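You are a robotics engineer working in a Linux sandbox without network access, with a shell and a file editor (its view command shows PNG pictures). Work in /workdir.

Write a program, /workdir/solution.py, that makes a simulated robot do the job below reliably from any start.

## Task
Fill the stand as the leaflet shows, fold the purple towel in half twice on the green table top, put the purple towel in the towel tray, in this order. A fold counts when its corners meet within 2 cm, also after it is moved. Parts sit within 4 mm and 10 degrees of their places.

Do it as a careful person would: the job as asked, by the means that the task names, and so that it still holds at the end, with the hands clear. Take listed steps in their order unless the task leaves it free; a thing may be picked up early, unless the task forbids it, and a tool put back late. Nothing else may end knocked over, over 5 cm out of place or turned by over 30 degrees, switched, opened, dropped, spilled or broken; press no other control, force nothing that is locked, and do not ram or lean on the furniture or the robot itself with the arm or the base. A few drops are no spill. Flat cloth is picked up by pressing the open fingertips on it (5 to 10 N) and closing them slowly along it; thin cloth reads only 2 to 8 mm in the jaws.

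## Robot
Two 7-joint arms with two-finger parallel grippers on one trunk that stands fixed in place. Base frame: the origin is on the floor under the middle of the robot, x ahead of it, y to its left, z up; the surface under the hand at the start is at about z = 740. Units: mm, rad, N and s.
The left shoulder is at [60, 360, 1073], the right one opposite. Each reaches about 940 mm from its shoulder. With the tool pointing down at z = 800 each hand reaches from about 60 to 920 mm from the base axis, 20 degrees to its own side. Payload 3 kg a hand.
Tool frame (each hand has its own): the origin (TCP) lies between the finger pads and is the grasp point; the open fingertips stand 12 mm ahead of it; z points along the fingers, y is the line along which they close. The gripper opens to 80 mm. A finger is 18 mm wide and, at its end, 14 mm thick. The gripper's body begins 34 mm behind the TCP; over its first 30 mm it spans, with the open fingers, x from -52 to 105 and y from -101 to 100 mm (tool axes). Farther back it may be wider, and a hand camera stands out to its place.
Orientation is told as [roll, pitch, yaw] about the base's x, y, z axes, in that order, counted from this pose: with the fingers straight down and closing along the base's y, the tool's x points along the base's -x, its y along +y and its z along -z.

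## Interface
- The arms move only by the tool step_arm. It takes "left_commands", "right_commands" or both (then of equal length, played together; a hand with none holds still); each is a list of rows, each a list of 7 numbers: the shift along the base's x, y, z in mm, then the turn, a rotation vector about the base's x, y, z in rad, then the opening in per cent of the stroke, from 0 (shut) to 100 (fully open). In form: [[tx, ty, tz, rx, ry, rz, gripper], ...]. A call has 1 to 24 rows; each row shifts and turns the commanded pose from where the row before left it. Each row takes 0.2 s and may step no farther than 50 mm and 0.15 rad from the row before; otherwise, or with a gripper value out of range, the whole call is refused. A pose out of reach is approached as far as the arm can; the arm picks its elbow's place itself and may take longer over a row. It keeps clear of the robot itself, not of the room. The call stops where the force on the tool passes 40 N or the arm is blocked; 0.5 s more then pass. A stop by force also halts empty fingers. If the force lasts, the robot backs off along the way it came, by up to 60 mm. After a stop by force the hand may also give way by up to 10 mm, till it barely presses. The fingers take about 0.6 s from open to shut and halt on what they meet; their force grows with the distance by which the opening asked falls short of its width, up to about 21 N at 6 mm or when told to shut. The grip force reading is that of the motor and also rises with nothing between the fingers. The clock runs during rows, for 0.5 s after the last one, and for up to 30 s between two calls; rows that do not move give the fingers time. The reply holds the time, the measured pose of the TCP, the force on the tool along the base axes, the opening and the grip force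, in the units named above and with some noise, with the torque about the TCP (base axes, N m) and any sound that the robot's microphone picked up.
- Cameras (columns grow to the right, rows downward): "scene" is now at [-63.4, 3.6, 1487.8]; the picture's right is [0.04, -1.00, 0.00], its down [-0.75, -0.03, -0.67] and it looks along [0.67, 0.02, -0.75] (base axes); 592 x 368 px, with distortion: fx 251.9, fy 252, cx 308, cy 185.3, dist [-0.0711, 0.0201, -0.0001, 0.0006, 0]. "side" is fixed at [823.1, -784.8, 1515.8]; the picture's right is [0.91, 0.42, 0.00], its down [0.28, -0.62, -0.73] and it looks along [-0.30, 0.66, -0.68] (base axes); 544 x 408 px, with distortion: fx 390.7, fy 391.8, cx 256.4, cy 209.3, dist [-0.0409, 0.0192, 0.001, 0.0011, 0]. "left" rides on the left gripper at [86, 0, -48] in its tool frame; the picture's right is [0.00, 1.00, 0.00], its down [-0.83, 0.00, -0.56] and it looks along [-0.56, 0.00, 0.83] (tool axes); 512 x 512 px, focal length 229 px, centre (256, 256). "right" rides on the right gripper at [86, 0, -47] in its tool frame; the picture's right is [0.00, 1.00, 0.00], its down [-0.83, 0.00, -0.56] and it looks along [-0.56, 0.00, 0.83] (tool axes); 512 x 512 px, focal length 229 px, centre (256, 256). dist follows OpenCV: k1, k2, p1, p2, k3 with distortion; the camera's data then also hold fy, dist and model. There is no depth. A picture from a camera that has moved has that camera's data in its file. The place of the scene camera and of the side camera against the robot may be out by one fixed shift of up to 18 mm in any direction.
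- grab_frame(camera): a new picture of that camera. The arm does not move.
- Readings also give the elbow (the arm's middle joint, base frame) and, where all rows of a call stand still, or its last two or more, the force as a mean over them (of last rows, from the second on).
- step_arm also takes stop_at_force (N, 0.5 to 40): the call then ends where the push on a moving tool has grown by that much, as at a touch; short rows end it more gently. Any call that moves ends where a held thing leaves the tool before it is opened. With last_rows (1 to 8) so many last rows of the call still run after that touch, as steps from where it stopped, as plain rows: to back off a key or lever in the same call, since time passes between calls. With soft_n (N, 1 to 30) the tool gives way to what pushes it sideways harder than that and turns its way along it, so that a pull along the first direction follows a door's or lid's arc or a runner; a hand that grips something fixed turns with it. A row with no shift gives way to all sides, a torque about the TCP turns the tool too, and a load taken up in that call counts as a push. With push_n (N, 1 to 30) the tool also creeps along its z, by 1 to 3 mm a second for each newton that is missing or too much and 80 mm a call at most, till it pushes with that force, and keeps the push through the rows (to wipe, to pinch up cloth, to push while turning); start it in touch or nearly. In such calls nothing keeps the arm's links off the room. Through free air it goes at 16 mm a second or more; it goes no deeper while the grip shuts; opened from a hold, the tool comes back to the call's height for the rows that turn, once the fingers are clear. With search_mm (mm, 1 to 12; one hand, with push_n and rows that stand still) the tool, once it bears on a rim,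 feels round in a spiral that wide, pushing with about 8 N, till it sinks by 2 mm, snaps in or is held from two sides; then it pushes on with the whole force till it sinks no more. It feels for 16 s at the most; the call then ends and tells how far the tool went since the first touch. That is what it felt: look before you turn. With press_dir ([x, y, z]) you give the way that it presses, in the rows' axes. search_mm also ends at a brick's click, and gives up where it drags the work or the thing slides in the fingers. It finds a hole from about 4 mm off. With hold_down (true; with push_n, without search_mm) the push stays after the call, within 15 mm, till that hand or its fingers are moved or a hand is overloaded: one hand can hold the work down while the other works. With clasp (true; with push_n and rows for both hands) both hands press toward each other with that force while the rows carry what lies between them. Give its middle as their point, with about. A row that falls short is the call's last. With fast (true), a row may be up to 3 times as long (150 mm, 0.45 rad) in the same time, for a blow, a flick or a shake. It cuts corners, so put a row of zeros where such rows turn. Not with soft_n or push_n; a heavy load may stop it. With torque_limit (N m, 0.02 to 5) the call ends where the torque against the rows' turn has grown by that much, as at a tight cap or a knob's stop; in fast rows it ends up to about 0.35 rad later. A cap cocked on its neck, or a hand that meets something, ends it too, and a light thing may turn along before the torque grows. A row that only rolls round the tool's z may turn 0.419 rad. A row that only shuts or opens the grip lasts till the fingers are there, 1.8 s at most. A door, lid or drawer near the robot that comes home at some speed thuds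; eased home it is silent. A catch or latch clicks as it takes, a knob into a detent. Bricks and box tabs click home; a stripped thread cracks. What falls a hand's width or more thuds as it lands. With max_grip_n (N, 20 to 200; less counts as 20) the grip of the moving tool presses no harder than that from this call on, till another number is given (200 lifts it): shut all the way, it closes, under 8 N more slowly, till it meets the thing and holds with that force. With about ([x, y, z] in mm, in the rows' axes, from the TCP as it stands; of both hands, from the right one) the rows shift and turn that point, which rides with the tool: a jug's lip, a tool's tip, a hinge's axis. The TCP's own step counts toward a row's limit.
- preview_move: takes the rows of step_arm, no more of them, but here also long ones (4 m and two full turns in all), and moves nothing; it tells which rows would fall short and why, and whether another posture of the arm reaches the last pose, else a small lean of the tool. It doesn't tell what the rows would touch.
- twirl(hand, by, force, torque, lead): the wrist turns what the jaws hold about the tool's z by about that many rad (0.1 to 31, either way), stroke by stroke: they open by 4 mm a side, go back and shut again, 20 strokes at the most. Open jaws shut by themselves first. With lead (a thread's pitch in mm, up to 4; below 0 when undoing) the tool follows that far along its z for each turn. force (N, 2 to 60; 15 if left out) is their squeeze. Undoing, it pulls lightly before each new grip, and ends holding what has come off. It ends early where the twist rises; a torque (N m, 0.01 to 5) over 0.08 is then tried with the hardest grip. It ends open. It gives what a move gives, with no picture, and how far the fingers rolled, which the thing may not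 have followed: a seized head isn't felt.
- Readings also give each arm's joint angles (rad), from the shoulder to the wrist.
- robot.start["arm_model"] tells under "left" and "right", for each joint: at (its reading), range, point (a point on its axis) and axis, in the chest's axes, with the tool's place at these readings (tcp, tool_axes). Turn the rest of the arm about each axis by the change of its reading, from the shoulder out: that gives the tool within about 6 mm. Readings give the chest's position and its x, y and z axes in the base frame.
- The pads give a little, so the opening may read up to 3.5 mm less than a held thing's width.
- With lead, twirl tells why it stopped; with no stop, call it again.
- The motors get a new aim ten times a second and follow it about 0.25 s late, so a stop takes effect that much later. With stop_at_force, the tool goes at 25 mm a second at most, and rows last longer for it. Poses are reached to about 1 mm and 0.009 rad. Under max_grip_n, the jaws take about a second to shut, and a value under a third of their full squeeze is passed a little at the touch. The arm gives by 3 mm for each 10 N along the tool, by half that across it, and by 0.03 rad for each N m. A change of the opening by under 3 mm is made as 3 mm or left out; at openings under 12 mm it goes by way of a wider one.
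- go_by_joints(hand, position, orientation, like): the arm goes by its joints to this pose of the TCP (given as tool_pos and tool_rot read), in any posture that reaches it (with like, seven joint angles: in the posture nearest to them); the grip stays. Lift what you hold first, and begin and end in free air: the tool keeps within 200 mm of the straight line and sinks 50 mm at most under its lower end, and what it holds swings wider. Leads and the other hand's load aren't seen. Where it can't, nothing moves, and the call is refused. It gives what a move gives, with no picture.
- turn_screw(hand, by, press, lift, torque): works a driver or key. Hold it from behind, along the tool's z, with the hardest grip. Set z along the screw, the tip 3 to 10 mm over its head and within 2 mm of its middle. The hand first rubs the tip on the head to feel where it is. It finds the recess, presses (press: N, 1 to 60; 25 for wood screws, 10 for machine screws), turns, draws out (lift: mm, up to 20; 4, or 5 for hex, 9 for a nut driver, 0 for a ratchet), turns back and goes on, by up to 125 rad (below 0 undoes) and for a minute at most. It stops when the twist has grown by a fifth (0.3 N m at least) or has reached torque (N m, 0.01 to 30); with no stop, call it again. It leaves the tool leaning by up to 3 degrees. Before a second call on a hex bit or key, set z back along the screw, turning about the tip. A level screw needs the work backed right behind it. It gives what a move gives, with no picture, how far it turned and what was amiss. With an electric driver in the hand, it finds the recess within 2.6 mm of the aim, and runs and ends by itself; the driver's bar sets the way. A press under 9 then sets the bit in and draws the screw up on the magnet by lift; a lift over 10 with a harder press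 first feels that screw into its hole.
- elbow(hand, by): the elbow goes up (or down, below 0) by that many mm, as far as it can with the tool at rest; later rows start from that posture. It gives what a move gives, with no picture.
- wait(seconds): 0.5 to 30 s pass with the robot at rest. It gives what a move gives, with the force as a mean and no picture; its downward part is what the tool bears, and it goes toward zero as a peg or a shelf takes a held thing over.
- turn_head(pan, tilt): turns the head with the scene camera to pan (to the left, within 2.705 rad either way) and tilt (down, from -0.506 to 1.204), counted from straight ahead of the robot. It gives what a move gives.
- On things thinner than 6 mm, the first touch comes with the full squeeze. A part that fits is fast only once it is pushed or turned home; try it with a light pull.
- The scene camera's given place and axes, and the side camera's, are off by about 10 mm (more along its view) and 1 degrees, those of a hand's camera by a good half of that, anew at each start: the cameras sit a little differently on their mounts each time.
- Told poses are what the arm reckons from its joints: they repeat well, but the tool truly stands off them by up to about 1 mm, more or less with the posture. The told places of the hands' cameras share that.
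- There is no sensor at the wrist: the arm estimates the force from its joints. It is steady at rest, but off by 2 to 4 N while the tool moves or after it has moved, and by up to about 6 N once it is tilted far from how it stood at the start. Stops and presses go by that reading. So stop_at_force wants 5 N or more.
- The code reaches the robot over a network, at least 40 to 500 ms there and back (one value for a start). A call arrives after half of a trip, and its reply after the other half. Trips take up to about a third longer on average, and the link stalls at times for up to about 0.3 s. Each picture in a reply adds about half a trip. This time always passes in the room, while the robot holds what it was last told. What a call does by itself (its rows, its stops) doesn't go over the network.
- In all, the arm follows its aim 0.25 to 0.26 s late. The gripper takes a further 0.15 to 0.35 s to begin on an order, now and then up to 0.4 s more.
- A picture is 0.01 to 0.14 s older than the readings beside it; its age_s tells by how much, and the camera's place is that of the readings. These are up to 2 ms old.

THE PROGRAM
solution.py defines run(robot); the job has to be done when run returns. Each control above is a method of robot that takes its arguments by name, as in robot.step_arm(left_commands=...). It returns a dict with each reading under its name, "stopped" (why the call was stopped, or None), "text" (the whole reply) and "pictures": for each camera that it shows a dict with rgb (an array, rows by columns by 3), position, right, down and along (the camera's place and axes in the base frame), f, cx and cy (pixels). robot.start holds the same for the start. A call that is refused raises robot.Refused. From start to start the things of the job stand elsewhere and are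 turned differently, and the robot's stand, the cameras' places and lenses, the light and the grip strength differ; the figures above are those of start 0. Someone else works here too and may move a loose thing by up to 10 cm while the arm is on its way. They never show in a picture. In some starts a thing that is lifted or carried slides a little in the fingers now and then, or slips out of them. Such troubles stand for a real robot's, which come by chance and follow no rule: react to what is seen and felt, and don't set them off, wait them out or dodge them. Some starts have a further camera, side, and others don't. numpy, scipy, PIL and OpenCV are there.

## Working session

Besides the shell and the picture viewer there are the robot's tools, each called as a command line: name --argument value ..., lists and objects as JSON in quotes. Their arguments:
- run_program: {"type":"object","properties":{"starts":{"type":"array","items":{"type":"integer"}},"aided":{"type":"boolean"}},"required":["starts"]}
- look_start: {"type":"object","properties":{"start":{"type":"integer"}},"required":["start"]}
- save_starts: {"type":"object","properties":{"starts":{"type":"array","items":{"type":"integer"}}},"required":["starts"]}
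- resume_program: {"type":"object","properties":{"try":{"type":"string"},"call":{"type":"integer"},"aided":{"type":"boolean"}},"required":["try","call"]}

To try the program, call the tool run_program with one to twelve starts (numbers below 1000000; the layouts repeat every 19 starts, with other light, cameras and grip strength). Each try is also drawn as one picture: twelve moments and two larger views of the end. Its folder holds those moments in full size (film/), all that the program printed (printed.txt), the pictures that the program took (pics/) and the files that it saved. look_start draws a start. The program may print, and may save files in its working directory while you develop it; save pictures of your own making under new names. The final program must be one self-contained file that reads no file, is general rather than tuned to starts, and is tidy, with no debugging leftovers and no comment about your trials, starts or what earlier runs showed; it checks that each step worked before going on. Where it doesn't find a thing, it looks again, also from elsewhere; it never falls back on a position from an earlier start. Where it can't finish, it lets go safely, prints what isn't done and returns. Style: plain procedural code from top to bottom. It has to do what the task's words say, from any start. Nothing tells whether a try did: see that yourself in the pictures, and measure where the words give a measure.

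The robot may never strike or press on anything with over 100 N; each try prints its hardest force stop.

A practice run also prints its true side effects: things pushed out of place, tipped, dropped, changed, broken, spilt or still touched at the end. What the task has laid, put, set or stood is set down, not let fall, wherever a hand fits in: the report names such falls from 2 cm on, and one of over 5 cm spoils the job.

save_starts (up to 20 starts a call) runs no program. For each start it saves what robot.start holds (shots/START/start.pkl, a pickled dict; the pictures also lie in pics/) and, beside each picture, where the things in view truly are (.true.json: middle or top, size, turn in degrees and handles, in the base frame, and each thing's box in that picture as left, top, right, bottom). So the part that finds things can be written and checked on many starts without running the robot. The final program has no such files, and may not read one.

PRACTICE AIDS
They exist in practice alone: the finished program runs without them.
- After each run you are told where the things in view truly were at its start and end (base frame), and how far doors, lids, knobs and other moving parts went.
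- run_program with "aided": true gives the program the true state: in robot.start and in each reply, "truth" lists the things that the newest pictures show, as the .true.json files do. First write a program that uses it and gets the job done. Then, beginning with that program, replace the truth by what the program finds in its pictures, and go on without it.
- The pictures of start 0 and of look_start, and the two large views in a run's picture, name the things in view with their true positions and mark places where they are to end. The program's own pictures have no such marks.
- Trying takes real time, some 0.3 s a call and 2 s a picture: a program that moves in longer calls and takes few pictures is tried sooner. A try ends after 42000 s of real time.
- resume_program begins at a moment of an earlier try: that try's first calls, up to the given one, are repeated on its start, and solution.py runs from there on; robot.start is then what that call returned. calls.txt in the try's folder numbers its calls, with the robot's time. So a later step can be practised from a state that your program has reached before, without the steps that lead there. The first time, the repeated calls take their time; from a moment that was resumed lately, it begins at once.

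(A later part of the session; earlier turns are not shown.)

```bash
cd /workdir; python3 ev.py 047 100,102,104,105,106,107,108,112,113,115,117 | cut -c1-150 | awk 'length($0)>1' | uniq -f3 | head -220; python3 fe.py 047 100,102,104,105,106,107,108,112,113,115,117 | grep -v "g>"
```

```text
== 100
 175s [119] p38 open 0.26 150x220 r53: E[] corner Pr+ trail
 215s [131] p39 open 0.2 132x534 r41: Pl !touch+ tip+ LAY-1
 250s [146] p41 open 0.64 179x465 r89: E[3.64] Plr !touch Pr !touch+ LAY1.00 !touch
 302s [168] p43 open 1.0 272x453 r11: FOLD1 Plr !touch
 333s [181] p45 open 0.51 136x458 r17: FOLD2 Pl
 363s [196] p47 open 0.27 137x230 r10: CARRY Pr MOVED
 419s [223] p54 open 0.26 141x229 r8:
 457s [238] p60 open 0.26 133x236 r8: E[] corner Pr !touch+ trail
 488s [250] p61 open 0.2 178x442 r59: tip- trail
 512s [261] p63 open 0.31 130x322 r70: corner Pl !touch+ trail
 543s [272] p64 open 0.22 132x638 r36: Pr !touch+ tip+ LAY-1 !touch
 577s [286] p66 open 0.63 239x382 r138: E[3.81, 2.23] Plr !touch+ LAY1.00
 615s [300] p68 open 0.99 271x454 r9: FOLD1 Plr !touch
 650s [313] p70 open 0.52 137x455 r10: FOLD2 Pl
 681s [328] p72 open 0.27 140x228 r9: CARRY Pr
 737s [354] p79 open 0.26 141x228 r10:
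== 102
 193s [138] p44 open 0.27 157x220 r56: E[] corner Pr !touch+ trail
 234s [150] p45 open 0.21 152x772 r56: Pl+ tip+ LAY-1
 268s [165] p47 open 0.6 214x419 r133: E[3.74] Plr !touch+ LAY1.00 !touch
 301s [179] p49 open 0.99 273x452 r9: E[5.00, 4.72] Plr !touch+ LAY-1.00
 332s [193] p51 open 1.0 272x453 r8: FOLD1 Plr !touch
 366s [206] p53 open 0.52 135x458 r15: FOLD2 Pr
 396s [221] p55 open 0.28 138x244 r20:
 418s [230] p58 open 0.28 137x244 r20: E[] corner Pl !touch Pl !touch+ trail
 471s [249] p59 open 0.22 120x709 r76: Pr !touch+ tip+ LAY-1
 510s [264] p61 open 0.59 171x457 r76: E[3.78, 2.68] Plr !touch+ LAY1.00
 550s [278] p63 open 0.95 270x440 r25: E[3.53, 1.96] Plr !touch+ LAY1.00 !touch
 583s [292] p65 open 0.98 271x450 r11: FOLD1 Plr !touch
 618s [305] p67 open 0.51 137x450 r14: FOLD2 Pr
 649s [320] p69 open 0.27 138x226 r11: CARRY Pr
 700s [343] p74 open 0.27 141x230 r11: MOVED MOVED
== 104
 340s [229] p65 open 0.25 138x215 r42: E[] corner Pr+ trail
 380s [242] p66 open 0.21 223x745 r54: Pl !touch+ tip+ LAY-1
 416s [257] p68 open 0.4 176x301 r47: E[] corner Pl !touch+ trail
 454s [269] p69 open 0.23 190x640 r66: Pr+ tip+ LAY-1
 490s [284] p71 open 0.63 200x408 r79: E[3.69] Plr !touch Pr !touch+ LAY1.00 !touch
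 548s [306] p73 open 0.98 276x448 r10: FOLD1 Plr !touch
 579s [319] p75 open 0.51 137x461 r18: FOLD2 Pl
 610s [334] p77 open 0.26 139x229 r10: CARRY Pr
 667s [360] p84 open 0.27 141x231 r14: MOVED MOVED
== 105
 307s [205] p64 open 0.26 153x215 r48: E[] corner Pr !touch Pr !touch+ trail
 362s [225] p65 open 0.22 164x445 r50: Pl !touch Pl !touch+ tip+ LAY-1
 418s [248] p67 open 0.47 130x457 r95: E[3.72, 2.70] Plr !touch Pr !touch+ LAY1.00
 469s [270] p69 open 0.81 229x443 r31: E[4.90, 3.79] Plr !touch+ LAY-1.00
 506s [284] p71 open 1.0 273x454 r6: FOLD1 Plr !touch
 541s [297] p73 open 0.51 135x457 r16: FOLD2 Pr
 573s [312] p75 open 0.27 138x229 r7: CARRY Pr
 630s [336] p80 open 0.27 139x232 r7:
 654s [347] p85 open 0.27 138x238 r7: E[] corner Pr !touch !left Pr !touch+ trail
 705s [365] p86 open 0.25 163x489 r37: Pl !touch+ tip+ LAY-1
 746s [380] p88 open 0.8 225x445 r48: E[4.84, 3.75] Plr !touch+ LAY1.00
 783s [395] p90 open 0.98 273x454 r30: E[4.95, 3.89] Plr !touch+ LAY-1.00
 816s [409] p92 open 1.0 274x453 r8: FOLD1 Plr !touch
 853s [422] p94 open 0.52 137x451 r18: FOLD2 Pr
 885s [437] p96 open 0.27 138x225 r5: CARRY Pr
 943s [461] p101 open 0.26 141x227 r12:
== 106
 181s [114] p37 open 0.27 150x210 r40: E[] corner Pr !touch Pr !touch Pr !touch+ trail
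 245s [139] p38 open 0.15 230x533 r134: tip- trail
 271s [150] p40 open 0.28 138x257 r42: corner Pl !touch+ trail
 306s [161] p41 open 0.18 151x639 r64: Pr !touch Pr Pr Pr- tip- trail
 357s [190] p43 open 0.34 128x338 r46: corner Pr !touch+ trail
 389s [201] p44 open 0.2 162x737 r54: Pl Pl Pl Pl- tip- trail
 430s [226] p46 open 0.44 162x354 r53:
 432s [229] p48 open 0.44 162x354 r55: E[2.59] Plr !touch Plr !touch+ LAY1.00 !touch
 489s [251] p50 open 0.52 153x424 r68: E[2.43] Plr !touch+ LAY-1.00 !touch
 526s [265] p52 open 0.4 119x423 r44: E[3.56, 3.54] Plr !touch+ LAY-1.00
 565s [279] p54 open 0.3 81x429 r48: corner Pr !touch+ trail
 599s [290] p55 open 0.29 189x793 r26: Pl !touch Pl !touch+ tip+ LAY-1 !touch
 650s [313] p57 open 0.65 229x404 r121: E[3.88, 3.31] Plr !touch+ LAY1.00
 682s [327] p59 open 0.98 270x448 r9: FOLD1 Plr !touch ! (right hand): the force on the tool passed i ! (right hand): the force on the tool passed i !
 723s [344] p61 open 0.36 98x330 r39:
 725s [347] p63 open 0.36 98x432 r37:
 728s [350] p65 open 0.36 100x434 r37: E[2.04] Plr !touch Pr !touch+ LAY1.00
 780s [371] p67 open 0.56 151x475 r40: E[4.95, 3.91, 3.65] Plr !touch+ LAY1.00
 818s [385] p69 open 0.56 151x445 r38: E[4.79, 3.03, 2.94] Plr !touch+ LAY1.00
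 856s [399] p71 open 0.63 176x445 r46: E[4.92, 3.83, 3.49] Plr !touch+ LAY-1.00
 888s [413] p73 open 0.99 272x453 r11: FOLD1 Plr !touch ! (right hand): the force on the tool passed i ! (right hand): the force on the tool passed i 
 928s [429] p75 open 0.42 129x296 r36:
 931s [432] p77 open 0.42 115x439 r36:
 933s [435] p79 open 0.42 116x440 r37: E[] corner Pr ! (right hand): the force on the tool passed i ! (right hand): the force on the tool passed i Pr 
 963s [453] p81 open 0.42 116x439 r36: E[] corner Pr ! (right hand): the force on the tool passed i ! (right hand): the force on the tool passed i Pr 
 1018s [476] p82 open 0.27 213x753 r44: Pl !touch+ tip+ LAY-1 !touch
 1053s [490] p84 open 0.57 160x451 r45: E[4.87, 3.96, 2.57] Plr !touch+ LAY1.00
 1085s [504] p86 open 0.97 269x450 r17: E[4.89, 4.75] Plr !touch+ LAY-1.00
 1119s [518] p88 open 1.0 274x454 r7: FOLD1 Plr
== 107
 189s [121] p37 open 0.26 148x206 r36: E[] corner Pr !touch !left+ trail
 230s [134] p38 open 0.19 152x629 r32: Pl Pl Pl Pl- tip- trail
 280s [159] p40 open 0.39 146x350 r64: corner Pl !touch+ trail
 312s [170] p41 open 0.3 196x608 r56: Pr !left Pr !touch Pr !touch+ tip+ LAY-1
 386s [197] p43 open 0.61 202x395 r65: E[3.48, 1.17] Plr !touch !left Pl !touch !left Pl !touch+ LAY1.00 !touch
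 449s [223] p45 open 0.9 268x424 r47: E[3.40, 3.32] Plr !touch+ LAY-1.00
 488s [237] p47 open 0.98 272x448 r9: FOLD1 Plr !touch
 526s [250] p49 open 0.51 137x456 r13: FOLD2 Pr
 558s [265] p51 open 0.27 136x230 r11: CARRY Pr
 612s [288] p56 open 0.27 141x230 r9:
 637s [300] p62 open 0.27 131x235 r9: E[] corner Pr !touch+ trail
 679s [313] p63 open 0.32 193x747 r88: Pl !touch+ tip+ LAY-1
 718s [327] p65 open 0.58 166x450 r68: E[4.51, 3.73, 1.93] Plr !touch+ LAY1.00
 756s [341] p67 open 0.99 273x453 r6: FOLD1 Plr !touch
 798s [354] p69 open 0.51 138x457 r13: FOLD2 Pr
 830s [369] p71 open 0.27 139x228 r7: CARRY Pr
 884s [392] p76 open 0.26 140x229 r7:
== 108
 193s [134] p44 open 0.26 150x212 r44: E[] corner Pr+ trail
 227s [146] p45 open 0.18 160x851 r36: Pl Pl !touch+ tip+ LAY-1
 291s [169] p47 open 0.59 204x418 r126: E[3.98] Plr !touch Pr !touch+ LAY1.00
 344s [191] p49 open 0.99 272x454 r6: FOLD1 Plr !left
 379s [207] p51 open 0.51 136x457 r7: FOLD2 Pr
 409s [222] p53 open 0.26 137x230 r11: CARRY Pr
 460s [243] p57 open 0.27 139x228 r8:
 480s [252] p61 open 0.27 135x230 r7: E[] corner Pr !touch !left Pr !touch !left Pr !touch+ trail
 540s [276] p62 open 0.17 182x850 r92: Pl !touch+ tip+ LAY-1 !touch
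 580s [291] p64 open 0.42 117x451 r27: E[3.81, 3.80] Plr !touch Pl !touch+ LAY1.00
 625s [311] p66 open 0.53 142x463 r20: E[4.85, 1.50, 1.19] Plr !touch Plr !touch+ LAY1.00
 683s [333] p68 open 0.59 162x454 r18: E[4.82, 3.89] Plr !touch Plr !touch !left !left !left Pr !touch+ LAY1.00
 749s [364] p70 open 0.75 208x452 r13: E[4.95, 4.75] Plr !touch+ LAY-1.00
 780s [378] p72 open 0.99 273x453 r8: FOLD1 Plr !touch
 815s [391] p74 open 0.51 135x460 r13: FOLD2 Pr
 844s [406] p76 open 0.27 139x231 r8: CARRY Pr
 899s [429] p81 open 0.27 142x227 r8:
== 112
 183s [122] p37 open 0.25 145x213 r46: E[] corner Pr+ trail
 224s [135] p38 open 0.16 258x753 r125: Pl !touch+ tip+ LAY-1
 265s [150] p40 open 0.68 250x400 r149: E[3.92] Plr !touch+ LAY1.00
 304s [164] p42 open 1.0 274x453 r8: FOLD1 Plr !touch
 336s [177] p44 open 0.51 137x456 r18: FOLD2 Pr
 366s [192] p46 open 0.26 136x229 r11: CARRY Pr
 420s [215] p51 open 0.27 140x229 r10:
 448s [228] p57 open 0.27 135x234 r9: E[] corner Pr !touch Pr !touch+ trail
 494s [248] p58 open 0.18 224x774 r101: Pl !touch Pl Pl Pl- tip- trail
 554s [277] p60 open 0.37 131x368 r56: corner Pl !touch Pl !touch+ trail
 606s [296] p61 open 0.25 179x643 r63: Pr !touch+ tip+ LAY-1 !touch
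 641s [310] p63 open 0.67 224x417 r131: E[4.41, 2.23] Plr !touch+ LAY1.00 !touch
 679s [324] p65 open 1.0 273x453 r9: FOLD1 Plr !touch
 709s [337] p67 open 0.51 137x455 r15: FOLD2 Pr
 740s [352] p69 open 0.26 137x228 r12: CARRY Pr
 796s [375] p74 open 0.27 140x230 r10:
== 113
 191s [120] p38 open 0.26 140x220 r48: E[] corner Pr !touch Pr !touch+ trail
 246s [140] p39 open 0.22 198x809 r89: Pl !touch Pl !touch+ tip+ LAY-1 !touch
 296s [163] p41 open 0.54 241x335 r143: E[2.69] Plr !touch Pr !touch+ LAY1.00
 355s [185] p43 open 0.89 255x445 r24: E[4.89, 4.71] Plr !touch+ LAY-1.00
 390s [199] p45 open 1.0 275x451 r7: FOLD1 Plr !touch !left
 429s [213] p47 open 0.92 262x446 r29:
 431s [216] p49 open 0.92 264x447 r30: E[4.88, 4.87] Plr !touch+ LAY1.00
 465s [230] p51 open 0.97 269x450 r29: E[4.90, 4.75] Plr !touch+ LAY-1.00
 499s [244] p53 open 0.96 269x450 r21: E[4.95, 4.07] Plr !touch !left Pr !touch+ LAY-1.00
 560s [267] p55 open 0.9 254x452 r38: E[4.87, 4.84] Plr !touch+ LAY1.00
 597s [281] p57 open 0.95 267x451 r20: E[4.94, 4.14] Plr !touch Pl !touch+ LAY1.00 !touch
 653s [303] p59 open 0.82 223x453 r26: E[4.88, 3.88, 3.18] Plr !touch+ LAY-1.00
 688s [317] p61 open 1.0 274x453 r7: FOLD1 Plr !touch
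 726s [330] p63 open 0.93 262x447 r23:
 727s [333] p65 open 0.93 263x448 r22: E[4.79, 4.77] Plr !touch+ LAY1.00
 761s [347] p67 open 0.99 274x454 r9: FOLD1 Plr !touch
 795s [360] p69 open 0.51 137x461 r14: FOLD2 Pr
 828s [375] p71 open 0.27 140x230 r13: CARRY Pr
 888s [400] p77 open 0.27 142x231 r11:
== 115
 229s [137] p40 open 0.27 150x225 r54: E[] corner Pr !touch+ trail
 270s [149] p41 open 0.2 152x883 r64: Pl !touch+ tip+ LAY-1
 308s [164] p43 open 0.58 222x416 r157: E[3.86] Plr !touch+ LAY1.00 !touch
 351s [178] p45 open 0.94 273x434 r42: E[3.86, 3.49] Plr !touch+ LAY1.00 !touch
 396s [194] p47 open 0.99 275x452 r10: FOLD1 pv pv pv
 402s [202] p49 open 0.99 272x450 r11:
 405s [206] p51 open 0.99 275x452 r10: FOLD1 pv pv pv
 410s [213] p53 open 0.99 273x450 r10:
 413s [217] p55 open 0.99 275x452 r10: FOLD1 pv pv pv
 418s [224] p57 open 0.99 273x450 r10:
 421s [228] p59 open 0.99 276x452 r10: FOLD1 pv pv pv
 426s [235] p61 open 0.99 273x450 r10:
 429s [239] p63 open 0.99 275x452 r10: FOLD1 pv pv pv
 434s [246] p65 open 0.99 273x450 r10:
 437s [250] p67 open 0.99 276x452 r10: FOLD1 pv pv pv
 442s [257] p69 open 0.99 273x450 r10:
 446s [261] p71 open 0.99 276x452 r10: FOLD1 pv pv pv
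 451s [268] p73 open 0.99 273x450 r10:
 454s [272] p75 open 0.99 276x452 r10: FOLD1 pv pv pv
 458s [279] p77 open 0.99 273x450 r10:
 461s [283] p79 open 0.99 276x452 r10: FOLD1 pv pv pv
 466s [290] p81 open 0.99 273x450 r10:
 468s [294] p83 open 0.99 276x452 r10: FOLD1 pv pv pv
 473s [301] p85 open 0.99 273x450 r10:
 476s [305] p87 open 0.99 276x452 r10: FOLD1 pv pv pv
 480s [312] p89 open 0.99 273x450 r10:
 483s [316] p91 open 0.99 276x452 r10: FOLD1 pv pv pv
 487s [323] p93 open 0.99 273x450 r10:
 490s [327] p95 open 0.99 276x452 r10: FOLD1 pv pv pv
 494s [334] p97 open 0.99 273x450 r10:
 497s [338] p99 open 0.99 276x452 r10: FOLD1 pv pv pv
 502s [345] p101 open 0.99 273x450 r10:
 504s [349] p103 open 0.99 276x452 r10: FOLD1 pv pv pv
 509s [356] p105 open 0.99 273x450 r10:
 512s [360] p107 open 0.99 276x452 r10: FOLD1 pv pv pv
 517s [367] p109 open 0.99 273x450 r10:
 520s [371] p111 open 0.99 276x452 r10: FOLD1 pv pv pv
 524s [378] p113 open 0.99 273x450 r10:
 527s [382] p115 open 0.99 276x452 r10: FOLD1 pv pv pv
 531s [389] p117 open 0.99 273x450 r10:
 534s [393] p119 open 0.99 276x452 r10: FOLD1 pv pv pv
 539s [400] p121 open 0.99 273x450 r10:
 542s [404] p123 open 0.99 276x452 r10: FOLD1 pv pv pv
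 547s [411] p125 open 0.99 273x450 r10:
 549s [415] p127 open 0.99 276x452 r10: FOLD1 pv pv pv
 554s [422] p129 open 0.99 273x450 r10:
 557s [426] p131 open 0.99 276x452 r10: FOLD1 pv pv pv
 562s [433] p133 open 0.99 273x450 r10:
 565s [437] p135 open 0.99 276x452 r10: FOLD1 pv pv pv
 570s [444] p137 open 0.99 273x450 r11:
 572s [448] p139 open 0.99 276x452 r10: FOLD1 pv pv pv
 577s [455] p141 open 0.99 273x450 r11:
== 117
 181s [113] p37 open 0.29 148x240 r47: E[] corner Pr !touch+ trail
 215s [125] p38 open 0.24 152x662 r63: Pl !touch+ tip+ LAY-1
 256s [140] p40 open 0.67 191x468 r83: E[1.05] Plr !touch+ LAY1.00 !touch
100 [168] fold_l 136x458 r17 g5.0/4.6>4.6/4.6  [2, 3] d=[19, 10] [1, 0] d=[4, -12]
100 [181] fold_c 137x230 r10 g8.5>7.0  order [0, 1, 2, 3] along [103, 110, 115, 106] across [62, 69, 67, 47] z [27, 8, 3, 3] MAX 22
100 [205] carry_ 141x229 r8 g17.4>11.2  order [0, 1, 2, 3] along [108, 110, 115, 100] across [60, 68, 66, 57] z [26, 14, 7, 7] MAX 18
100 [300] fold_l 137x455 r10 g7.2/7.6>4.0/4.0  [1, 0] d=[12, 3] [2, 3] d=[5, -5]
100 [313] fold_c 140x228 r9 g13.7>12.8  order [3, 2, 1, 0] along [101, 111, 113, 110] across [66, 72, 66, 55] z [24, 11, 7, 3] MAX 17
100 [337] carry_ 141x228 r10 g13.9>11.4  order [3, 2, 0, 1] along [108, 109, 98, 112] across [67, 73, 64, 66] z [27, 16, 7, 7] MAX 14
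102 [193] fold_l 135x458 r15 g8.0/8.4>3.8/4.5  [2, 3] d=[5, -10] [1, 0] d=[12, 8]
102 [206] fold_c 138x244 r20 g7.3>4.5  order [3, 2, 1, 0] along [-92, 116, 120, 112] across [52, 61, 69, 58] z [29, 17, 7, 3] MAX 213
102 [292] fold_l 137x450 r14 g7.7/8.0>4.2/4.2  [0, 1] d=[3, -3] [3, 2] d=[12, 0]
102 [305] fold_c 138x226 r11 g12.6>7.3  order [1, 0, 3, 2] along [98, 109, 111, 111] across [66, 68, 67, 54] z [20, 16, 10, 3] MAX 18
102 [326] carry_ 141x230 r11 g15.0>12.6  order [1, 0, 3, 2] along [100, 112, 116, 106] across [68, 70, 66, 59] z [23, 18, 13, 7] MAX 16
104 [306] fold_l 137x461 r18 g4.8/5.4>4.8/4.8  [2, 3] d=[5, 11] [1, 0] d=[10, -14]
104 [319] fold_c 139x229 r10 g8.1>6.9  order [0, 1, 2, 3] along [104, 109, 113, 103] across [58, 69, 67, 63] z [26, 12, 6, 3] MAX 13
104 [343] carry_ 141x231 r14 g18.3>12.6  order [0, 1, 2, 3] along [107, 112, 116, 100] across [48, 61, 64, 74] z [25, 15, 7, 7] MAX 27
105 [284] fold_l 135x457 r16 g2.9/8.4>2.7/4.2  [2, 3] d=[7, -13] [1, 0] d=[-1, 12]
105 [297] fold_c 138x229 r7 g7.8>6.7  order [3, 2, 1, 0] along [109, 112, 118, 106] across [60, 68, 59, 59] z [24, 20, 8, 3] MAX 12
105 [318] carry_ 139x232 r7 g16.6>15.1  order [3, 2, 1, 0] along [109, 112, 116, 102] across [65, 70, 60, 65] z [25, 19, 8, 7] MAX 14
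105 [409] fold_l 137x451 r18 g8.0/4.2>2.7/4.0  [2, 3] d=[9, -6] [1, 0] d=[18, 9]
105 [422] fold_c 138x225 r5 g9.2>6.5  order [3, 2, 1, 0] along [97, 113, 113, 107] across [60, 66, 69, 50] z [24, 14, 7, 3] MAX 20
105 [443] carry_ 141x227 r12 g15.1>12.4  order [3, 2, 1, 0] along [100, 115, 116, 109] across [60, 67, 68, 51] z [24, 19, 11, 7] MAX 18
106 [327] fold_l 98x330 r39 g4.5/4.5>15.3/4.2  [0, 1] d=[26, -4] [2, 3] d=[-14, -3]
106 [413] fold_l 129x296 r36 g4.8/8.5>4.6/4.6  [0, 1] d=[79, -25] [2, 3] d=[-5, 2]
107 [237] fold_l 137x456 r13 g4.5/3.8>4.3/3.4  [2, 3] d=[4, -8] [1, 0] d=[12, 9]
107 [250] fold_c 136x230 r11 g8.8>6.8  order [3, 2, 1, 0] along [104, 113, 114, 106] across [66, 69, 70, 58] z [24, 18, 8, 3] MAX 15
107 [271] carry_ 141x230 r9 g16.8>15.1  order [3, 2, 1, 0] along [104, 114, 117, 101] across [66, 69, 69, 67] z [25, 20, 10, 7] MAX 16
107 [341] fold_l 138x457 r13 g4.5/8.5>4.2/4.2  [2, 3] d=[3, -8] [1, 0] d=[8, 5]
107 [354] fold_c 139x228 r7 g8.4>6.6  order [3, 2, 1, 0] along [107, 114, 113, 108] across [67, 71, 70, 61] z [24, 15, 9, 3] MAX 11
107 [375] carry_ 140x229 r7 g15.8>14.8  order [3, 2, 1, 0] along [107, 112, 111, 98] across [62, 67, 64, 61] z [25, 15, 8, 7] MAX 15
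108 [191] fold_l 136x457 r7 g14.0/13.7>4.5/2.5 LEFT  [2, 3] d=[6, -2] [1, 0] d=[15, 1]
108 [207] fold_c 137x230 r11 g11.8>7.6  order [3, 2, 1, 0] along [96, 115, 112, 111] across [64, 63, 70, 54] z [26, 16, 12, 3] MAX 19
108 [226] carry_ 139x228 r8 g17.4>15.4  order [3, 2, 1, 0] along [95, 117, 116, 111] across [67, 59, 67, 53] z [29, 19, 13, 7] MAX 23
108 [378] fold_l 135x460 r13 g8.1/5.0>4.8/4.8  [3, 2] d=[-3, -9] [0, 1] d=[12, 8]
108 [391] fold_c 139x231 r8 g9.0>6.7  order [2, 3, 0, 1] along [105, 116, 112, 104] across [70, 65, 73, 61] z [26, 17, 8, 3] MAX 14
108 [412] carry_ 142x227 r8 g17.6>12.3  order [2, 3, 0, 1] along [105, 117, 113, 75] across [69, 61, 66, 13] z [30, 16, 7, 7] MAX 65
112 [164] fold_l 137x456 r18 g6.8/8.0>3.8/3.0  [2, 3] d=[0, -4] [1, 0] d=[13, 5]
112 [177] fold_c 136x229 r11 g7.0>6.2  order [3, 2, 1, 0] along [100, 112, 112, 108] across [66, 68, 70, 55] z [24, 16, 7, 3] MAX 15
112 [198] carry_ 140x229 r10 g16.2>14.5  order [3, 2, 1, 0] along [105, 115, 114, 105] across [67, 65, 68, 62] z [26, 15, 8, 7] MAX 11
112 [324] fold_l 137x455 r15 g4.2/4.0>4.0/3.5  [2, 3] d=[4, -5] [1, 0] d=[13, 1]
112 [337] fold_c 137x228 r12 g10.0>7.2  order [3, 2, 1, 0] along [97, 113, 112, 112] across [63, 62, 70, 56] z [28, 15, 10, 3] MAX 16
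112 [358] carry_ 140x230 r10 g16.5>14.2  order [3, 2, 1, 0] along [99, 116, 115, 105] across [64, 63, 70, 61] z [24, 23, 13, 7] MAX 17
113 [199] fold_l 262x446 r29 g4.2/7.7>4.0 LEFT  [3, 2] d=[9, -3] [0, 1] d=[-6, -1]
113 [317] fold_l 262x447 r23 g4.0/0.0>4.0  [3, 2] d=[6, -3] [1, 0] d=[15, 1]
113 [347] fold_l 137x461 r14 g6.6/7.7>4.2/4.0  [2, 3] d=[9, -9] [1, 0] d=[12, 10]
113 [360] fold_c 140x230 r13 g9.0>5.9  order [3, 2, 1, 0] along [106, 114, 116, 107] across [60, 64, 73, 59] z [23, 15, 10, 3] MAX 16
113 [383] carry_ 142x231 r11 g16.5>14.5  order [3, 2, 1, 0] along [105, 115, 114, 103] across [58, 67, 74, 67] z [27, 20, 8, 7] MAX 19
117 [335] fold_l 133x461 r14 g6.4/6.4>5.6/6.0  [2, 3] d=[0, 14] [1, 0] d=[-9, -16]
117 [348] fold_c 134x260 r12 g8.4>6.4  order [1, 0, 2, 3] along [-77, -95, 133, 119] across [39, 32, 64, 64] z [44, 24, 4, 3] MAX 231
```

```bash
cd /workdir; python3 f1.py 047 100,102,104,105,106,107,108,112,113,117; python3 ev.py 047 117 | cut -c1-150 | tail -22
```

```text
047:100 lead -1 | r w272 z3,7 off +4.3 in 19 psi +0.35 g4.6 -> d +19 res +28 al +6 | l w275 z9,3 off +2.6 in 19 psi +0.39 g5.0 -> d +4 res +9 al -11
047:100 lead -1 | r w277 z3,7 off +4.7 in 19 psi +0.31 g7.6 -> d +12 res +21 al +3 | l w273 z7,5 off +1.8 in 21 psi +0.36 g7.2 -> d +5 res +9 al -5
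047:102 lead -1 | r w275 z3,6 off +3.5 in 21 psi -0.34 g8.4 -> d +5 res +12 al -11 | l w274 z3,3 off +4.4 in 18 psi -0.37 g8.0 -> d +12 res +21 al +12
047:102 lead -1 | r w265 z3,3 off +1.6 in 21 psi -0.34 g8.0 -> d +3 res +6 al -4 | l w277 z6,3 off +1.8 in 20 psi -0.30 g7.7 -> d +12 res +16 al +6
047:104 lead -1 | r w268 z3,13 off +2.6 in 21 psi +0.31 g5.4 -> d +5 res +10 al +11 | l w272 z9,3 off +2.4 in 22 psi +0.37 g4.8 -> d +10 res +15 al -13
047:105 lead -1 | r w275 z3,3 off +6.0 in 20 psi -0.34 g8.4 -> d +8 res +20 al -15 | l w276 z4,3 off +5.8 in 22 psi -0.38 g2.9 -> d -1 res +11 al +9
047:105 lead -1 | r w275 z3,4 off +4.9 in 21 psi -0.35 g4.2 -> d +9 res +19 al -10 | l w275 z4,3 off +5.9 in 22 psi -0.38 g8.0 -> d +18 res +30 al +18
047:107 lead -1 | r w274 z3,5 off +5.3 in 21 psi -0.34 g3.8 -> d +3 res +14 al -9 | l w272 z3,3 off +3.3 in 22 psi -0.40 g4.5 -> d +12 res +18 al +10
047:107 lead -1 | r w275 z3,3 off +4.5 in 20 psi -0.39 g8.5 -> d +3 res +12 al -8 | l w276 z4,3 off +3.4 in 20 psi -0.32 g4.5 -> d +8 res +15 al +6
047:108 lead -1 | r w273 z3,11 off +3.0 in 23 psi -0.33 g2.8 -> d +6 res +12 al -2 | l w277 z7,5 off +1.6 in 22 psi -0.32 g4.8 -> d +15 res +18 al +2
047:108 lead -1 | r w276 z3,6 off +3.6 in 21 psi -0.32 g5.0 -> d -3 res +4 al -9 | l w273 z3,9 off +4.4 in 20 psi -0.37 g8.1 -> d +12 res +21 al +8
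047:112 lead -1 | r w276 z3,7 off +5.5 in 20 psi -0.36 g8.0 -> d +0 res +11 al -4 | l w273 z3,3 off +2.8 in 19 psi -0.32 g6.8 -> d +13 res +19 al +9
047:112 lead -1 | r w273 z3,3 off +4.1 in 21 psi -0.36 g4.0 -> d +4 res +12 al -6 | l w276 z5,3 off +3.9 in 21 psi -0.31 g4.2 -> d +13 res +21 al +4
047:113 lead -1 | r w277 z3,6 off +5.4 in 21 psi -0.37 g7.7 -> d +9 res +20 al -9 | l w273 z6,3 off +0.8 in 23 psi -0.34 g6.6 -> d +12 res +14 al +10
047:117 lead -1 | r w275 z3,3 off +5.4 in 20 psi +0.41 g6.4 -> d +0 res +11 al +14 | l w266 z4,3 off +3.3 in 20 psi +0.33 g6.4 -> d -9 res -2 al -16
 333s [168] p44 open 0.55 186x426 r130: corner Pl !touch Pl !touch+ trail
 384s [187] p45 open 0.1 260x782 r112: tip- trail !touch
 410s [198] p47 open 0.15 98x184 r31: corner Pr !touch !left Pr !touch !left Pr !touch+ trail
 473s [225] p48 open 0.13 119x554 r57: tip- trail
 499s [236] p50 open 0.33 132x334 r67: corner Pl !touch+ trail
 525s [247] p51 open 0.09 243x822 r150: tip- trail !touch
 551s [258] p53 open 0.18 136x170 r29:
 555s [262] p55 open 0.18 135x161 r24: E[] corner Pr !touch Pr !touch+ trail
 616s [282] p56 open 0.24 213x651 r64: Pl !touch+ tip+ LAY-1
 654s [297] p58 open 0.59 187x409 r61: E[2.82, 1.65] Plr !touch !left !left Pr !touch+ LAY1.00 !touch
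 710s [321] p60 open 0.91 272x433 r45: E[3.25] Plr !touch+ LAY-1.00
 746s [335] p62 open 0.98 271x449 r11: FOLD1 Plr !touch
 784s [348] p64 open 0.5 133x461 r14: FOLD2 Pl !touch
 817s [362] p66 open 0.29 134x260 r12:
 818s [365] p68 open 0.29 136x263 r13: E[] corner Pr !touch+ trail
 852s [376] p69 open 0.29 159x701 r46: Pl !touch !left+ tip+ LAY-1 !touch
 888s [391] p71 open 0.56 171x415 r50: E[2.86, 2.51] Plr !touch Pl !touch+ LAY1.00 !touch
 939s [413] p73 open 0.54 193x387 r97: E[3.67] Plr !touch Pl !touch+ LAY1.00
 992s [435] p75 open 0.58 203x398 r92: corner Pl !touch Pl !touch+ trail
 1034s [454] p76 open 0.1 278x737 r78: tip- trail !touch
 1060s [465] p78 open 0.17 137x143 r18: corner Pr !touch Pr !touch+ trail
 1112s [484] p79 open 0.15 229x466 r86: tip- trail
```

```bash
cd /workdir; awk '/^\[327\]/,/^\[344\]/' runs/047_start106/log.txt | cut -c1-420 | grep -v "pic \|seen" | head -50; grep -h "preview" runs/047_start115/log.txt | cut -c1-300 | tail -3; grep "choose_mat" runs/047_start115/log.txt | tail -1
```

```text
[327] 682/3798       TOWEL [[621, -101, 743], [349, -97, 757], [354, 355, 743], [630, 338, 743]] open 0.98 top 757.0
[327] 682/3798       rect [478.62 123.22  -0.02] [270.39 447.9 ] 9.4
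[327] 682/3798  < spread_towel 
[327] 682/3798  > fold_lengthwise   
[327] 682/3799    = choose_mat [ 723.   -144.      0.35] 1.5s
[328] 682/3805    > pinch  {left:[492.8  323.91 755.    -1.94   0.28   0.  ] right:[484.74 -79.09 755.     1.2    0.28   0.  ]} 48.00
[329] 689/3819      . 20  l [493.7, 323.5, 779.7] [-1.95  0.29 -0.01] F[0.1, -0.6, 0.8] g47.9 r [485.5, -79.2, 779.8] [1.2  0.28 0.  ] F[0.0, 1.4, 1.3] g48.0 
[330] 692/3835      . 7 {'stop_at_force': 7, 'max_grip_n': 200} l [492.9, 323.5, 758.2] [-1.95  0.28 -0.  ] F[1.5, -1.2, 2.9] g47.9 r [485.5, -79.1, 758.4] [1.2  0.28 0.  ] F[1.6, -0.9, 2.5] g48.0 STOP stopped in row 7 (left hand): the force on the tool changed by as much as was asked; the commanded pose now lies on the row's line, as far along as th
[331] 693/3851      . 5 {'push_n': 8} l [492.9, 324.0, 757.7] [-1.95  0.28 -0.  ] F[0.0, -2.5, 8.1] g47.9 r [485.2, -79.2, 757.4] [ 1.2   0.28 -0.  ] F[2.3, 0.0, 8.3] g48.0 
[332] 702/3924      . 12 {'push_n': 8} l [492.9, 324.2, 757.5] [-1.94  0.28  0.  ] F[-1.1, -0.4, 8.6] g4.5 r [485.0, -79.4, 757.4] [ 1.2   0.28 -0.01] F[2.3, 1.2, 8.1] g4.5 
[333] 703/3930      . 1  l [492.9, 324.2, 757.5] [-1.94  0.28  0.  ] F[-0.9, -0.4, 8.6] g4.5 r [485.0, -79.4, 757.4] [ 1.2   0.28 -0.01] F[2.3, 1.1, 8.0] g4.5 
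[333] 703/3930    < pinch None
[333] 703/3930    > lay_layers   {left:<(5, 6)> right:<(5, 6)>} 42.00 25
[334] 708/3975      . 24  l [743.9, 131.0, 899.3] [-1.33  0.28  0.38] F[-1.3, -0.5, -0.1] g4.3 r [860.3, -253.1, 899.5] [ 1.8   0.28 -0.38] F[1.3, -0.1, 1.0] g4.2 
[335] 709/3982      . 4  l [756.7, 117.1, 898.8] [-1.31  0.28  0.39] F[-1.4, -3.5, 0.9] g4.3 r [879.5, -263.8, 898.9] [ 1.84  0.28 -0.4 ] F[0.2, -1.7, -1.9] g4.0 STOP stopped in row 3 (right hand): the force on the tool passed its limit at 293 N (the readings are from after the stop); the commanded pose is now the m
[335] 709/3982    < lay_layers False
[335] 709/3982  < fold_lengthwise True
[335] 709/3982  > give_up_hold 
[336] 710/3987    . 6  l [757.2, 121.3, 899.5] [-1.29  0.28  0.39] F[0.4, -0.5, 1.0] g4.3 r [879.1, -262.8, 897.6] [ 1.84  0.28 -0.39] F[-6.9, -2.0, 3.0] g4.0 STOP stopped in row 2 (right hand): the force on the tool passed its limit at 41 N (the readings are from after the stop); the commanded pose is now the me
[337] 712/3997    . 24 {'stop_at_force': 7} l [756.4, 118.1, 892.4] [-1.3   0.25  0.37] F[2.6, -3.4, 0.1] g4.3 r [877.2, -264.1, 888.5] [ 1.84  0.25 -0.37] F[-16.5, -5.9, 0.7] g4.0 STOP stopped in row 4 (right hand): the force on the tool changed by as much as was asked; the commanded pose now lies on the row's line, as far along as t
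[337] 712/3997    > release  (left right)
[338] 713/4013      . 4  l [756.2, 119.3, 891.6] [-1.3   0.25  0.36] F[-1.0, -0.7, 0.9] g15.3 r [878.3, -263.5, 887.5] [ 1.84  0.25 -0.38] F[0.1, -0.1, -0.4] g4.2 STOP stopped in row 1 (right hand): the force on the tool passed its limit at 54 N (the readings are from after the stop); the commanded pose is now the me
[339] 714/4026      . 1  l [756.2, 119.3, 891.6] [-1.3   0.25  0.36] F[-0.5, -1.5, 0.2] g50.2 r [878.3, -263.7, 887.8] [ 1.84  0.25 -0.38] F[1.9, -1.8, -0.7] g38.5 STOP stopped in row 1 (right hand): the force on the tool passed its limit at 40 N (the readings are from after the stop); the commanded pose is now the me
[340] 715/4030      . 1  l [749.0, 111.3, 914.2] [-1.3   0.25  0.36] F[-0.9, -1.5, 1.5] g50.2 r [867.7, -259.8, 910.6] [ 1.84  0.25 -0.38] F[0.9, -1.1, 0.9] g50.2  NOTE stops so far: 4, the hardest at 293 N
[340] 715/4030    < release None
[340] 715/4030  < give_up_hold None
[341] 718/4037  . 13  l [539.2, 292.4, 1109.9] [0.  0.3 0. ] F[2.9, -0.6, -0.3] g80.0  NOTE stops so far: 4, the hardest at 293 N
[342] 723/4047  . 17  l [539.5, 294.2, 1109.7] [-0.   0.3  0. ] F[1.9, -0.5, -0.1] g80.0 r [537.8, -47.2, 1109.9] [-0.01  0.3  -0.  ] F[-0.1, -0.4, -1.7] g80.0  NOTE stops so far: 4, the hardest at 293 N
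[449] 572/2225    preview left hand would fall short: row 5, 6, 7, 8, 9, 10, 11, 12, 13, 14, 15, 16, 17, 18, 19, 20, 21 (row 5: joint 5, 6 at its end (1 is at the shoulder); short by 14.0 mm and 0.017 rad; another posture of the arm reaches the l
[450] 572/2226    preview left hand would fall short: row 5, 6, 7, 8, 9, 10, 11, 12, 13, 14, 15, 16, 17, 18, 19, 20, 21 (row 5: joint 5, 6 at its end (1 is at the shoulder); short by 14.0 mm and 0.017 rad; another posture of the arm reaches the l
[451] 572/2227    preview left hand would fall short: row 2, 3, 4, 5, 6, 7, 8, 9, 10, 11, 12, 13, 14, 15, 16, 17, 18, 19, 20, 21 (row 2: joint 5, 6 at its end (1 is at the shoulder); short by 32.0 mm and 0.087 rad; another posture of the arm reac
[448] 572/2220    = choose_mat [582.    21.     0.52] 1.5s
```

```bash
cd /workdir; grep -n "seat_part\|choose_move\|pick_part\|insert_part\|set_down\|err bath\|sits_in\|STOP\|NOTE" runs/047_start101/log.txt | cut -d: -f2- | sed 's/  */ /g' | cut -c1-260 | awk '/seat_part bath/{on=1} on' | head -70
```

```text
[61] 105/307 > seat_part bath foam
[63] 108/314 err bath foam [0.33 0.45] -1.1 z [740.0, 816.0] tilt 0
[64] 108/316 = choose_move {part=bath foam aim=seat pick=[763.33 279.45 790. -0.53 0. 0. ] put=[660.69 567.23 796. -2. 0. 0. ] place=[660.69 567.23 4.28] grip=(0.00 0.00 0.00 50.00) width=27.00 worth=17.79} 0.2s
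[64] 108/316 > pick_part {part=bath foam aim=seat pick=[763.33 279.45 790. -0.53 0. 0. ] put=[660.69 567.23 796. -2. 0. 0. ] place=[660.69 567.23 4.28] grip=(0.00 0.00 0.00 50.00) width=27.00 worth=17.79}
[70] 118/338 < pick_part True
[70] 118/338 > insert_part {part=bath foam aim=seat pick=[763.33 279.45 790. -0.53 0. 0. ] put=[660.69 567.23 796. -2. 0. 0. ] place=[660.69 567.23 4.28] grip=(0.00 0.00 0.00 50.00) width=27.00 worth=17.79}
[71] 121/344 . 14 l [683.7, 436.4, 885.6] [-1.46 0. 0. ] F[1.6, 0.8, -2.2] g0.0 STOP stopped in row 9 (left hand): the held thing left the tool; the commanded pose is now the measured one
[73] 122/347 < insert_part False
[86] 139/389 err bath foam [-1.33 0.43] 89.0 z [740.0, 767.0] tilt 90
[87] 139/390 = choose_move {part=bath foam aim=shift pick=[645.67 447.43 758.49 -0.72 0.52 0. ] put=[668. 372. 758.49 -0.77 0.52 0. ] place=[668. 372. -3.91] grip=(3.14 0.52 0.00 18.49) width=27.00 worth=15.94} 0.0s
[87] 139/390 > pick_part {part=bath foam aim=shift pick=[645.67 447.43 758.49 -0.72 0.52 0. ] put=[668. 372. 758.49 -0.77 0.52 0. ] place=[668. 372. -3.91] grip=(3.14 0.52 0.00 18.49) width=27.00 worth=15.94}
[92] 149/413 < pick_part True
[92] 149/413 > set_down {part=bath foam aim=shift pick=[645.67 447.43 758.49 -0.72 0.52 0. ] put=[668. 372. 758.49 -0.77 0.52 0. ] place=[668. 372. -3.91] grip=(3.14 0.52 0.00 18.49) width=27.00 worth=15.94} [668. 372. 758.49 -0.77 0.52 0. ]
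[94] 153/426 . 8 {'stop_at_force': 6} l [668.2, 372.1, 758.5] [-0.77 0.52 -0. ] F[0.8, 1.9, 0.7] g26.1 STOP stopped in row 8 (left hand): the force on the tool changed by as much as was asked; the commanded pose now lies on the row's line, as far along as th
[96] 156/432 < set_down None
[98] 158/438 err bath foam [-0.15 -0.38] -89.8 z [739.0, 768.0] tilt 90
[99] 158/439 = choose_move {part=bath foam aim=shift pick=[667.85 370.62 757. -0.76 0. 0. ] put=[668. 372. 757. -0.77 0. 0. ] place=[668. 372. -3.91] grip=(3.14 0.00 0.00 17.00) width=27.00 worth=24.00} 0.1s
[99] 158/439 > pick_part {part=bath foam aim=shift pick=[667.85 370.62 757. -0.76 0. 0. ] put=[668. 372. 757. -0.77 0. 0. ] place=[668. 372. -3.91] grip=(3.14 0.00 0.00 17.00) width=27.00 worth=24.00}
[104] 168/457 < pick_part True
[104] 168/457 > set_down {part=bath foam aim=shift pick=[667.85 370.62 757. -0.76 0. 0. ] put=[668. 372. 757. -0.77 0. 0. ] place=[668. 372. -3.91] grip=(3.14 0.00 0.00 17.00) width=27.00 worth=24.00} [668. 372. 757. -0.77 0. 0. ]
[106] 171/468 . 8 {'stop_at_force': 6} l [668.0, 372.0, 757.5] [-0.77 0.01 0.01] F[1.3, 2.2, 0.3] g25.7 STOP stopped in row 8 (left hand): the force on the tool changed by as much as was asked; the commanded pose now lies on the row's line, as far along as th
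[108] 175/476 < set_down None
[110] 176/481 err bath foam [-0.58 0.36] -90.0 z [738.0, 770.0] tilt 90
[111] 176/482 = choose_move {part=bath foam aim=shift pick=[668.42 373.36 757. -0.77 0. 0. ] put=[668. 372. 757. -0.77 0. 0. ] place=[668. 372. -3.91] grip=(3.14 0.00 0.00 17.00) width=27.00 worth=24.00} 0.2s
[111] 176/482 > pick_part {part=bath foam aim=shift pick=[668.42 373.36 757. -0.77 0. 0. ] put=[668. 372. 757. -0.77 0. 0. ] place=[668. 372. -3.91] grip=(3.14 0.00 0.00 17.00) width=27.00 worth=24.00}
[116] 186/498 < pick_part True
[116] 186/498 > set_down {part=bath foam aim=shift pick=[668.42 373.36 757. -0.77 0. 0. ] put=[668. 372. 757. -0.77 0. 0. ] place=[668. 372. -3.91] grip=(3.14 0.00 0.00 17.00) width=27.00 worth=24.00} [668. 372. 757. -0.77 0. 0. ]
[118] 190/509 . 8 {'stop_at_force': 6} l [668.2, 371.7, 757.3] [-0.77 0. 0.01] F[0.5, 2.8, -0.2] g25.7 STOP stopped in row 8 (left hand): the force on the tool changed by as much as was asked; the commanded pose now lies on the row's line, as far along as th
[120] 193/515 < set_down None
[122] 195/520 err bath foam [-0.85 0.39] 90.0 z [737.0, 769.0] tilt 90
[123] 195/521 = choose_move {part=bath foam aim=shift pick=[668.15 371.39 757. -0.77 0. 0. ] put=[668. 372. 757. -0.77 0. 0. ] place=[668. 372. -3.91] grip=(3.14 0.00 0.00 17.00) width=27.00 worth=24.00} 0.2s
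[123] 195/521 > pick_part {part=bath foam aim=shift pick=[668.15 371.39 757. -0.77 0. 0. ] put=[668. 372. 757. -0.77 0. 0. ] place=[668. 372. -3.91] grip=(3.14 0.00 0.00 17.00) width=27.00 worth=24.00}
[130] 205/547 < pick_part True
[130] 205/547 > set_down {part=bath foam aim=shift pick=[668.15 371.39 757. -0.77 0. 0. ] put=[668. 372. 757. -0.77 0. 0. ] place=[668. 372. -3.91] grip=(3.14 0.00 0.00 17.00) width=27.00 worth=24.00} [668. 372. 757. -0.77 0. 0. ]
[132] 209/560 . 8 {'stop_at_force': 6} l [668.5, 372.2, 757.6] [-0.77 -0. 0. ] F[1.4, -0.4, 1.5] g25.7 STOP stopped in row 8 (left hand): the force on the tool changed by as much as was asked; the commanded pose now lies on the row's line, as far along as th
[134] 213/568 < set_down None
[136] 214/573 err bath foam [-0.3 -0.27] 89.9 z [737.0, 769.0] tilt 90
[137] 214/575 = choose_move {part=bath foam aim=shift pick=[668.7 371.73 757. -0.77 0. 0. ] put=[668. 372. 757. -0.77 0. 0. ] place=[668. 372. -3.91] grip=(3.14 0.00 0.00 17.00) width=27.00 worth=24.00} 0.1s
[137] 214/575 > pick_part {part=bath foam aim=shift pick=[668.7 371.73 757. -0.77 0. 0. ] put=[668. 372. 757. -0.77 0. 0. ] place=[668. 372. -3.91] grip=(3.14 0.00 0.00 17.00) width=27.00 worth=24.00}
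[143] 224/598 < pick_part True
[143] 224/598 > set_down {part=bath foam aim=shift pick=[668.7 371.73 757. -0.77 0. 0. ] put=[668. 372. 757. -0.77 0. 0. ] place=[668. 372. -3.91] grip=(3.14 0.00 0.00 17.00) width=27.00 worth=24.00} [668. 372. 757. -0.77 0. 0. ]
[145] 228/612 . 8 {'stop_at_force': 6} l [669.0, 372.1, 756.3] [-0.77 0. -0. ] F[0.8, 1.6, 0.1] g25.7 STOP stopped in row 8 (left hand): the force on the tool changed by as much as was asked; the commanded pose now lies on the row's line, as far along as th
[147] 232/620 < set_down None
[149] 234/624 err bath foam [-0.76 -0.18] -89.8 z [737.0, 769.0] tilt 90
[150] 234/626 = choose_move {part=bath foam aim=shift pick=[667.24 371.82 757. -0.76 0. 0. ] put=[668. 372. 757. -0.77 0. 0. ] place=[668. 372. -3.91] grip=(3.14 0.00 0.00 17.00) width=27.00 worth=24.00} 0.1s
[150] 234/626 > pick_part {part=bath foam aim=shift pick=[667.24 371.82 757. -0.76 0. 0. ] put=[668. 372. 757. -0.77 0. 0. ] place=[668. 372. -3.91] grip=(3.14 0.00 0.00 17.00) width=27.00 worth=24.00}
[156] 244/650 < pick_part True
[156] 244/650 > set_down {part=bath foam aim=shift pick=[667.24 371.82 757. -0.76 0. 0. ] put=[668. 372. 757. -0.77 0. 0. ] place=[668. 372. -3.91] grip=(3.14 0.00 0.00 17.00) width=27.00 worth=24.00} [668. 372. 757. -0.77 0. 0. ]
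[158] 248/666 . 8 {'stop_at_force': 6} l [668.2, 372.5, 757.6] [-0.77 -0. 0. ] F[0.9, -0.8, 0.2] g25.7 STOP stopped in row 8 (left hand): the force on the tool changed by as much as was asked; the commanded pose now lies on the row's line, as far along as th
[160] 251/675 < set_down None
[162] 252/680 err bath foam [-0.33 0.53] -89.5 z [737.0, 769.0] tilt 90
[163] 252/681 = choose_move {part=bath foam aim=shift pick=[667.67 372.53 757. -0.76 0. 0. ] put=[668. 372. 757. -0.77 0. 0. ] place=[668. 372. -3.91] grip=(3.14 0.00 0.00 17.00) width=27.00 worth=24.00} 0.2s
[163] 252/681 > pick_part {part=bath foam aim=shift pick=[667.67 372.53 757. -0.76 0. 0. ] put=[668. 372. 757. -0.77 0. 0. ] place=[668. 372. -3.91] grip=(3.14 0.00 0.00 17.00) width=27.00 worth=24.00}
[165] 255/687 < pick_part False
[169] 259/697 err bath foam [-0.86 -0.35] 90.0 z [739.0, 768.0] tilt 90
[170] 259/698 = choose_move {part=bath foam aim=tip pick=[710.56 362.87 758.03 -0.65 -0.35 0. ] put=[668. 352. 790. -1.32 1.22 0. ] place=[668. 352. -4.46] grip=(3.14 -0.35 -12.00 18.03) width=27.00 worth=18.27} 0.0s
[170] 259/698 > pick_part {part=bath foam aim=tip pick=[710.56 362.87 758.03 -0.65 -0.35 0. ] put=[668. 352. 790. -1.32 1.22 0. ] place=[668. 352. -4.46] grip=(3.14 -0.35 -12.00 18.03) width=27.00 worth=18.27}
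[175] 268/716 . 6 l [710.5, 362.6, 854.2] [-0.65 -0.34 0. ] F[2.6, 1.5, -3.1] g16.2 STOP stopped in row 6 (left hand): the held thing left the tool; the commanded pose is now the measured one
[178] 271/722 < pick_part False
[180] 273/728 err bath foam [ 38.14 -46.35] -89.0 z [735.0, 772.0] tilt 90
[191] 288/765 err bath foam [-0.74 0.28] -89.5 z [735.0, 772.0] tilt 90
[192] 288/766 = choose_move {part=bath foam aim=shift pick=[681.26 402.28 757. -0.66 0. 0. ] put=[668. 372. 757. -0.77 0. 0. ] place=[668. 372. -3.91] grip=(3.14 0.00 0.00 17.00) width=27.00 worth=23.97} 0.2s
[192] 288/766 > pick_part {part=bath foam aim=shift pick=[681.26 402.28 757. -0.66 0. 0. ] put=[668. 372. 757. -0.77 0. 0. ] place=[668. 372. -3.91] grip=(3.14 0.00 0.00 17.00) width=27.00 worth=23.97}
[198] 300/797 < pick_part True
[198] 300/797 > set_down {part=bath foam aim=shift pick=[681.26 402.28 757. -0.66 0. 0. ] put=[668. 372. 757. -0.77 0. 0. ] place=[668. 372. -3.91] grip=(3.14 0.00 0.00 17.00) width=27.00 worth=23.97} [668. 372. 757. -0.77 0. 0. ]
[200] 304/810 . 8 {'stop_at_force': 6} l [668.6, 371.8, 756.9] [-0.77 -0. -0. ] F[1.4, 1.3, -1.4] g25.7 STOP stopped in row 8 (left hand): the force on the tool changed by as much as was asked; the commanded pose now lies on the row's line, as far along as th
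[202] 308/816 < set_down None
[204] 309/820 err bath foam [-0.77 -0.5 ] -89.7 z [735.0, 772.0] tilt 90
[205] 309/821 = choose_move {part=bath foam aim=shift pick=[669.23 371.5 757. -0.76 0. 0. ] put=[668. 372. 757. -0.77 0. 0. ] place=[668. 372. -3.91] grip=(3.14 0.00 0.00 17.00) width=27.00 worth=24.00} 0.1s
[205] 309/821 > pick_part {part=bath foam aim=shift pick=[669.23 371.5 757. -0.76 0. 0. ] put=[668. 372. 757. -0.77 0. 0. ] place=[668. 372. -3.91] grip=(3.14 0.00 0.00 17.00) width=27.00 worth=24.00}
```

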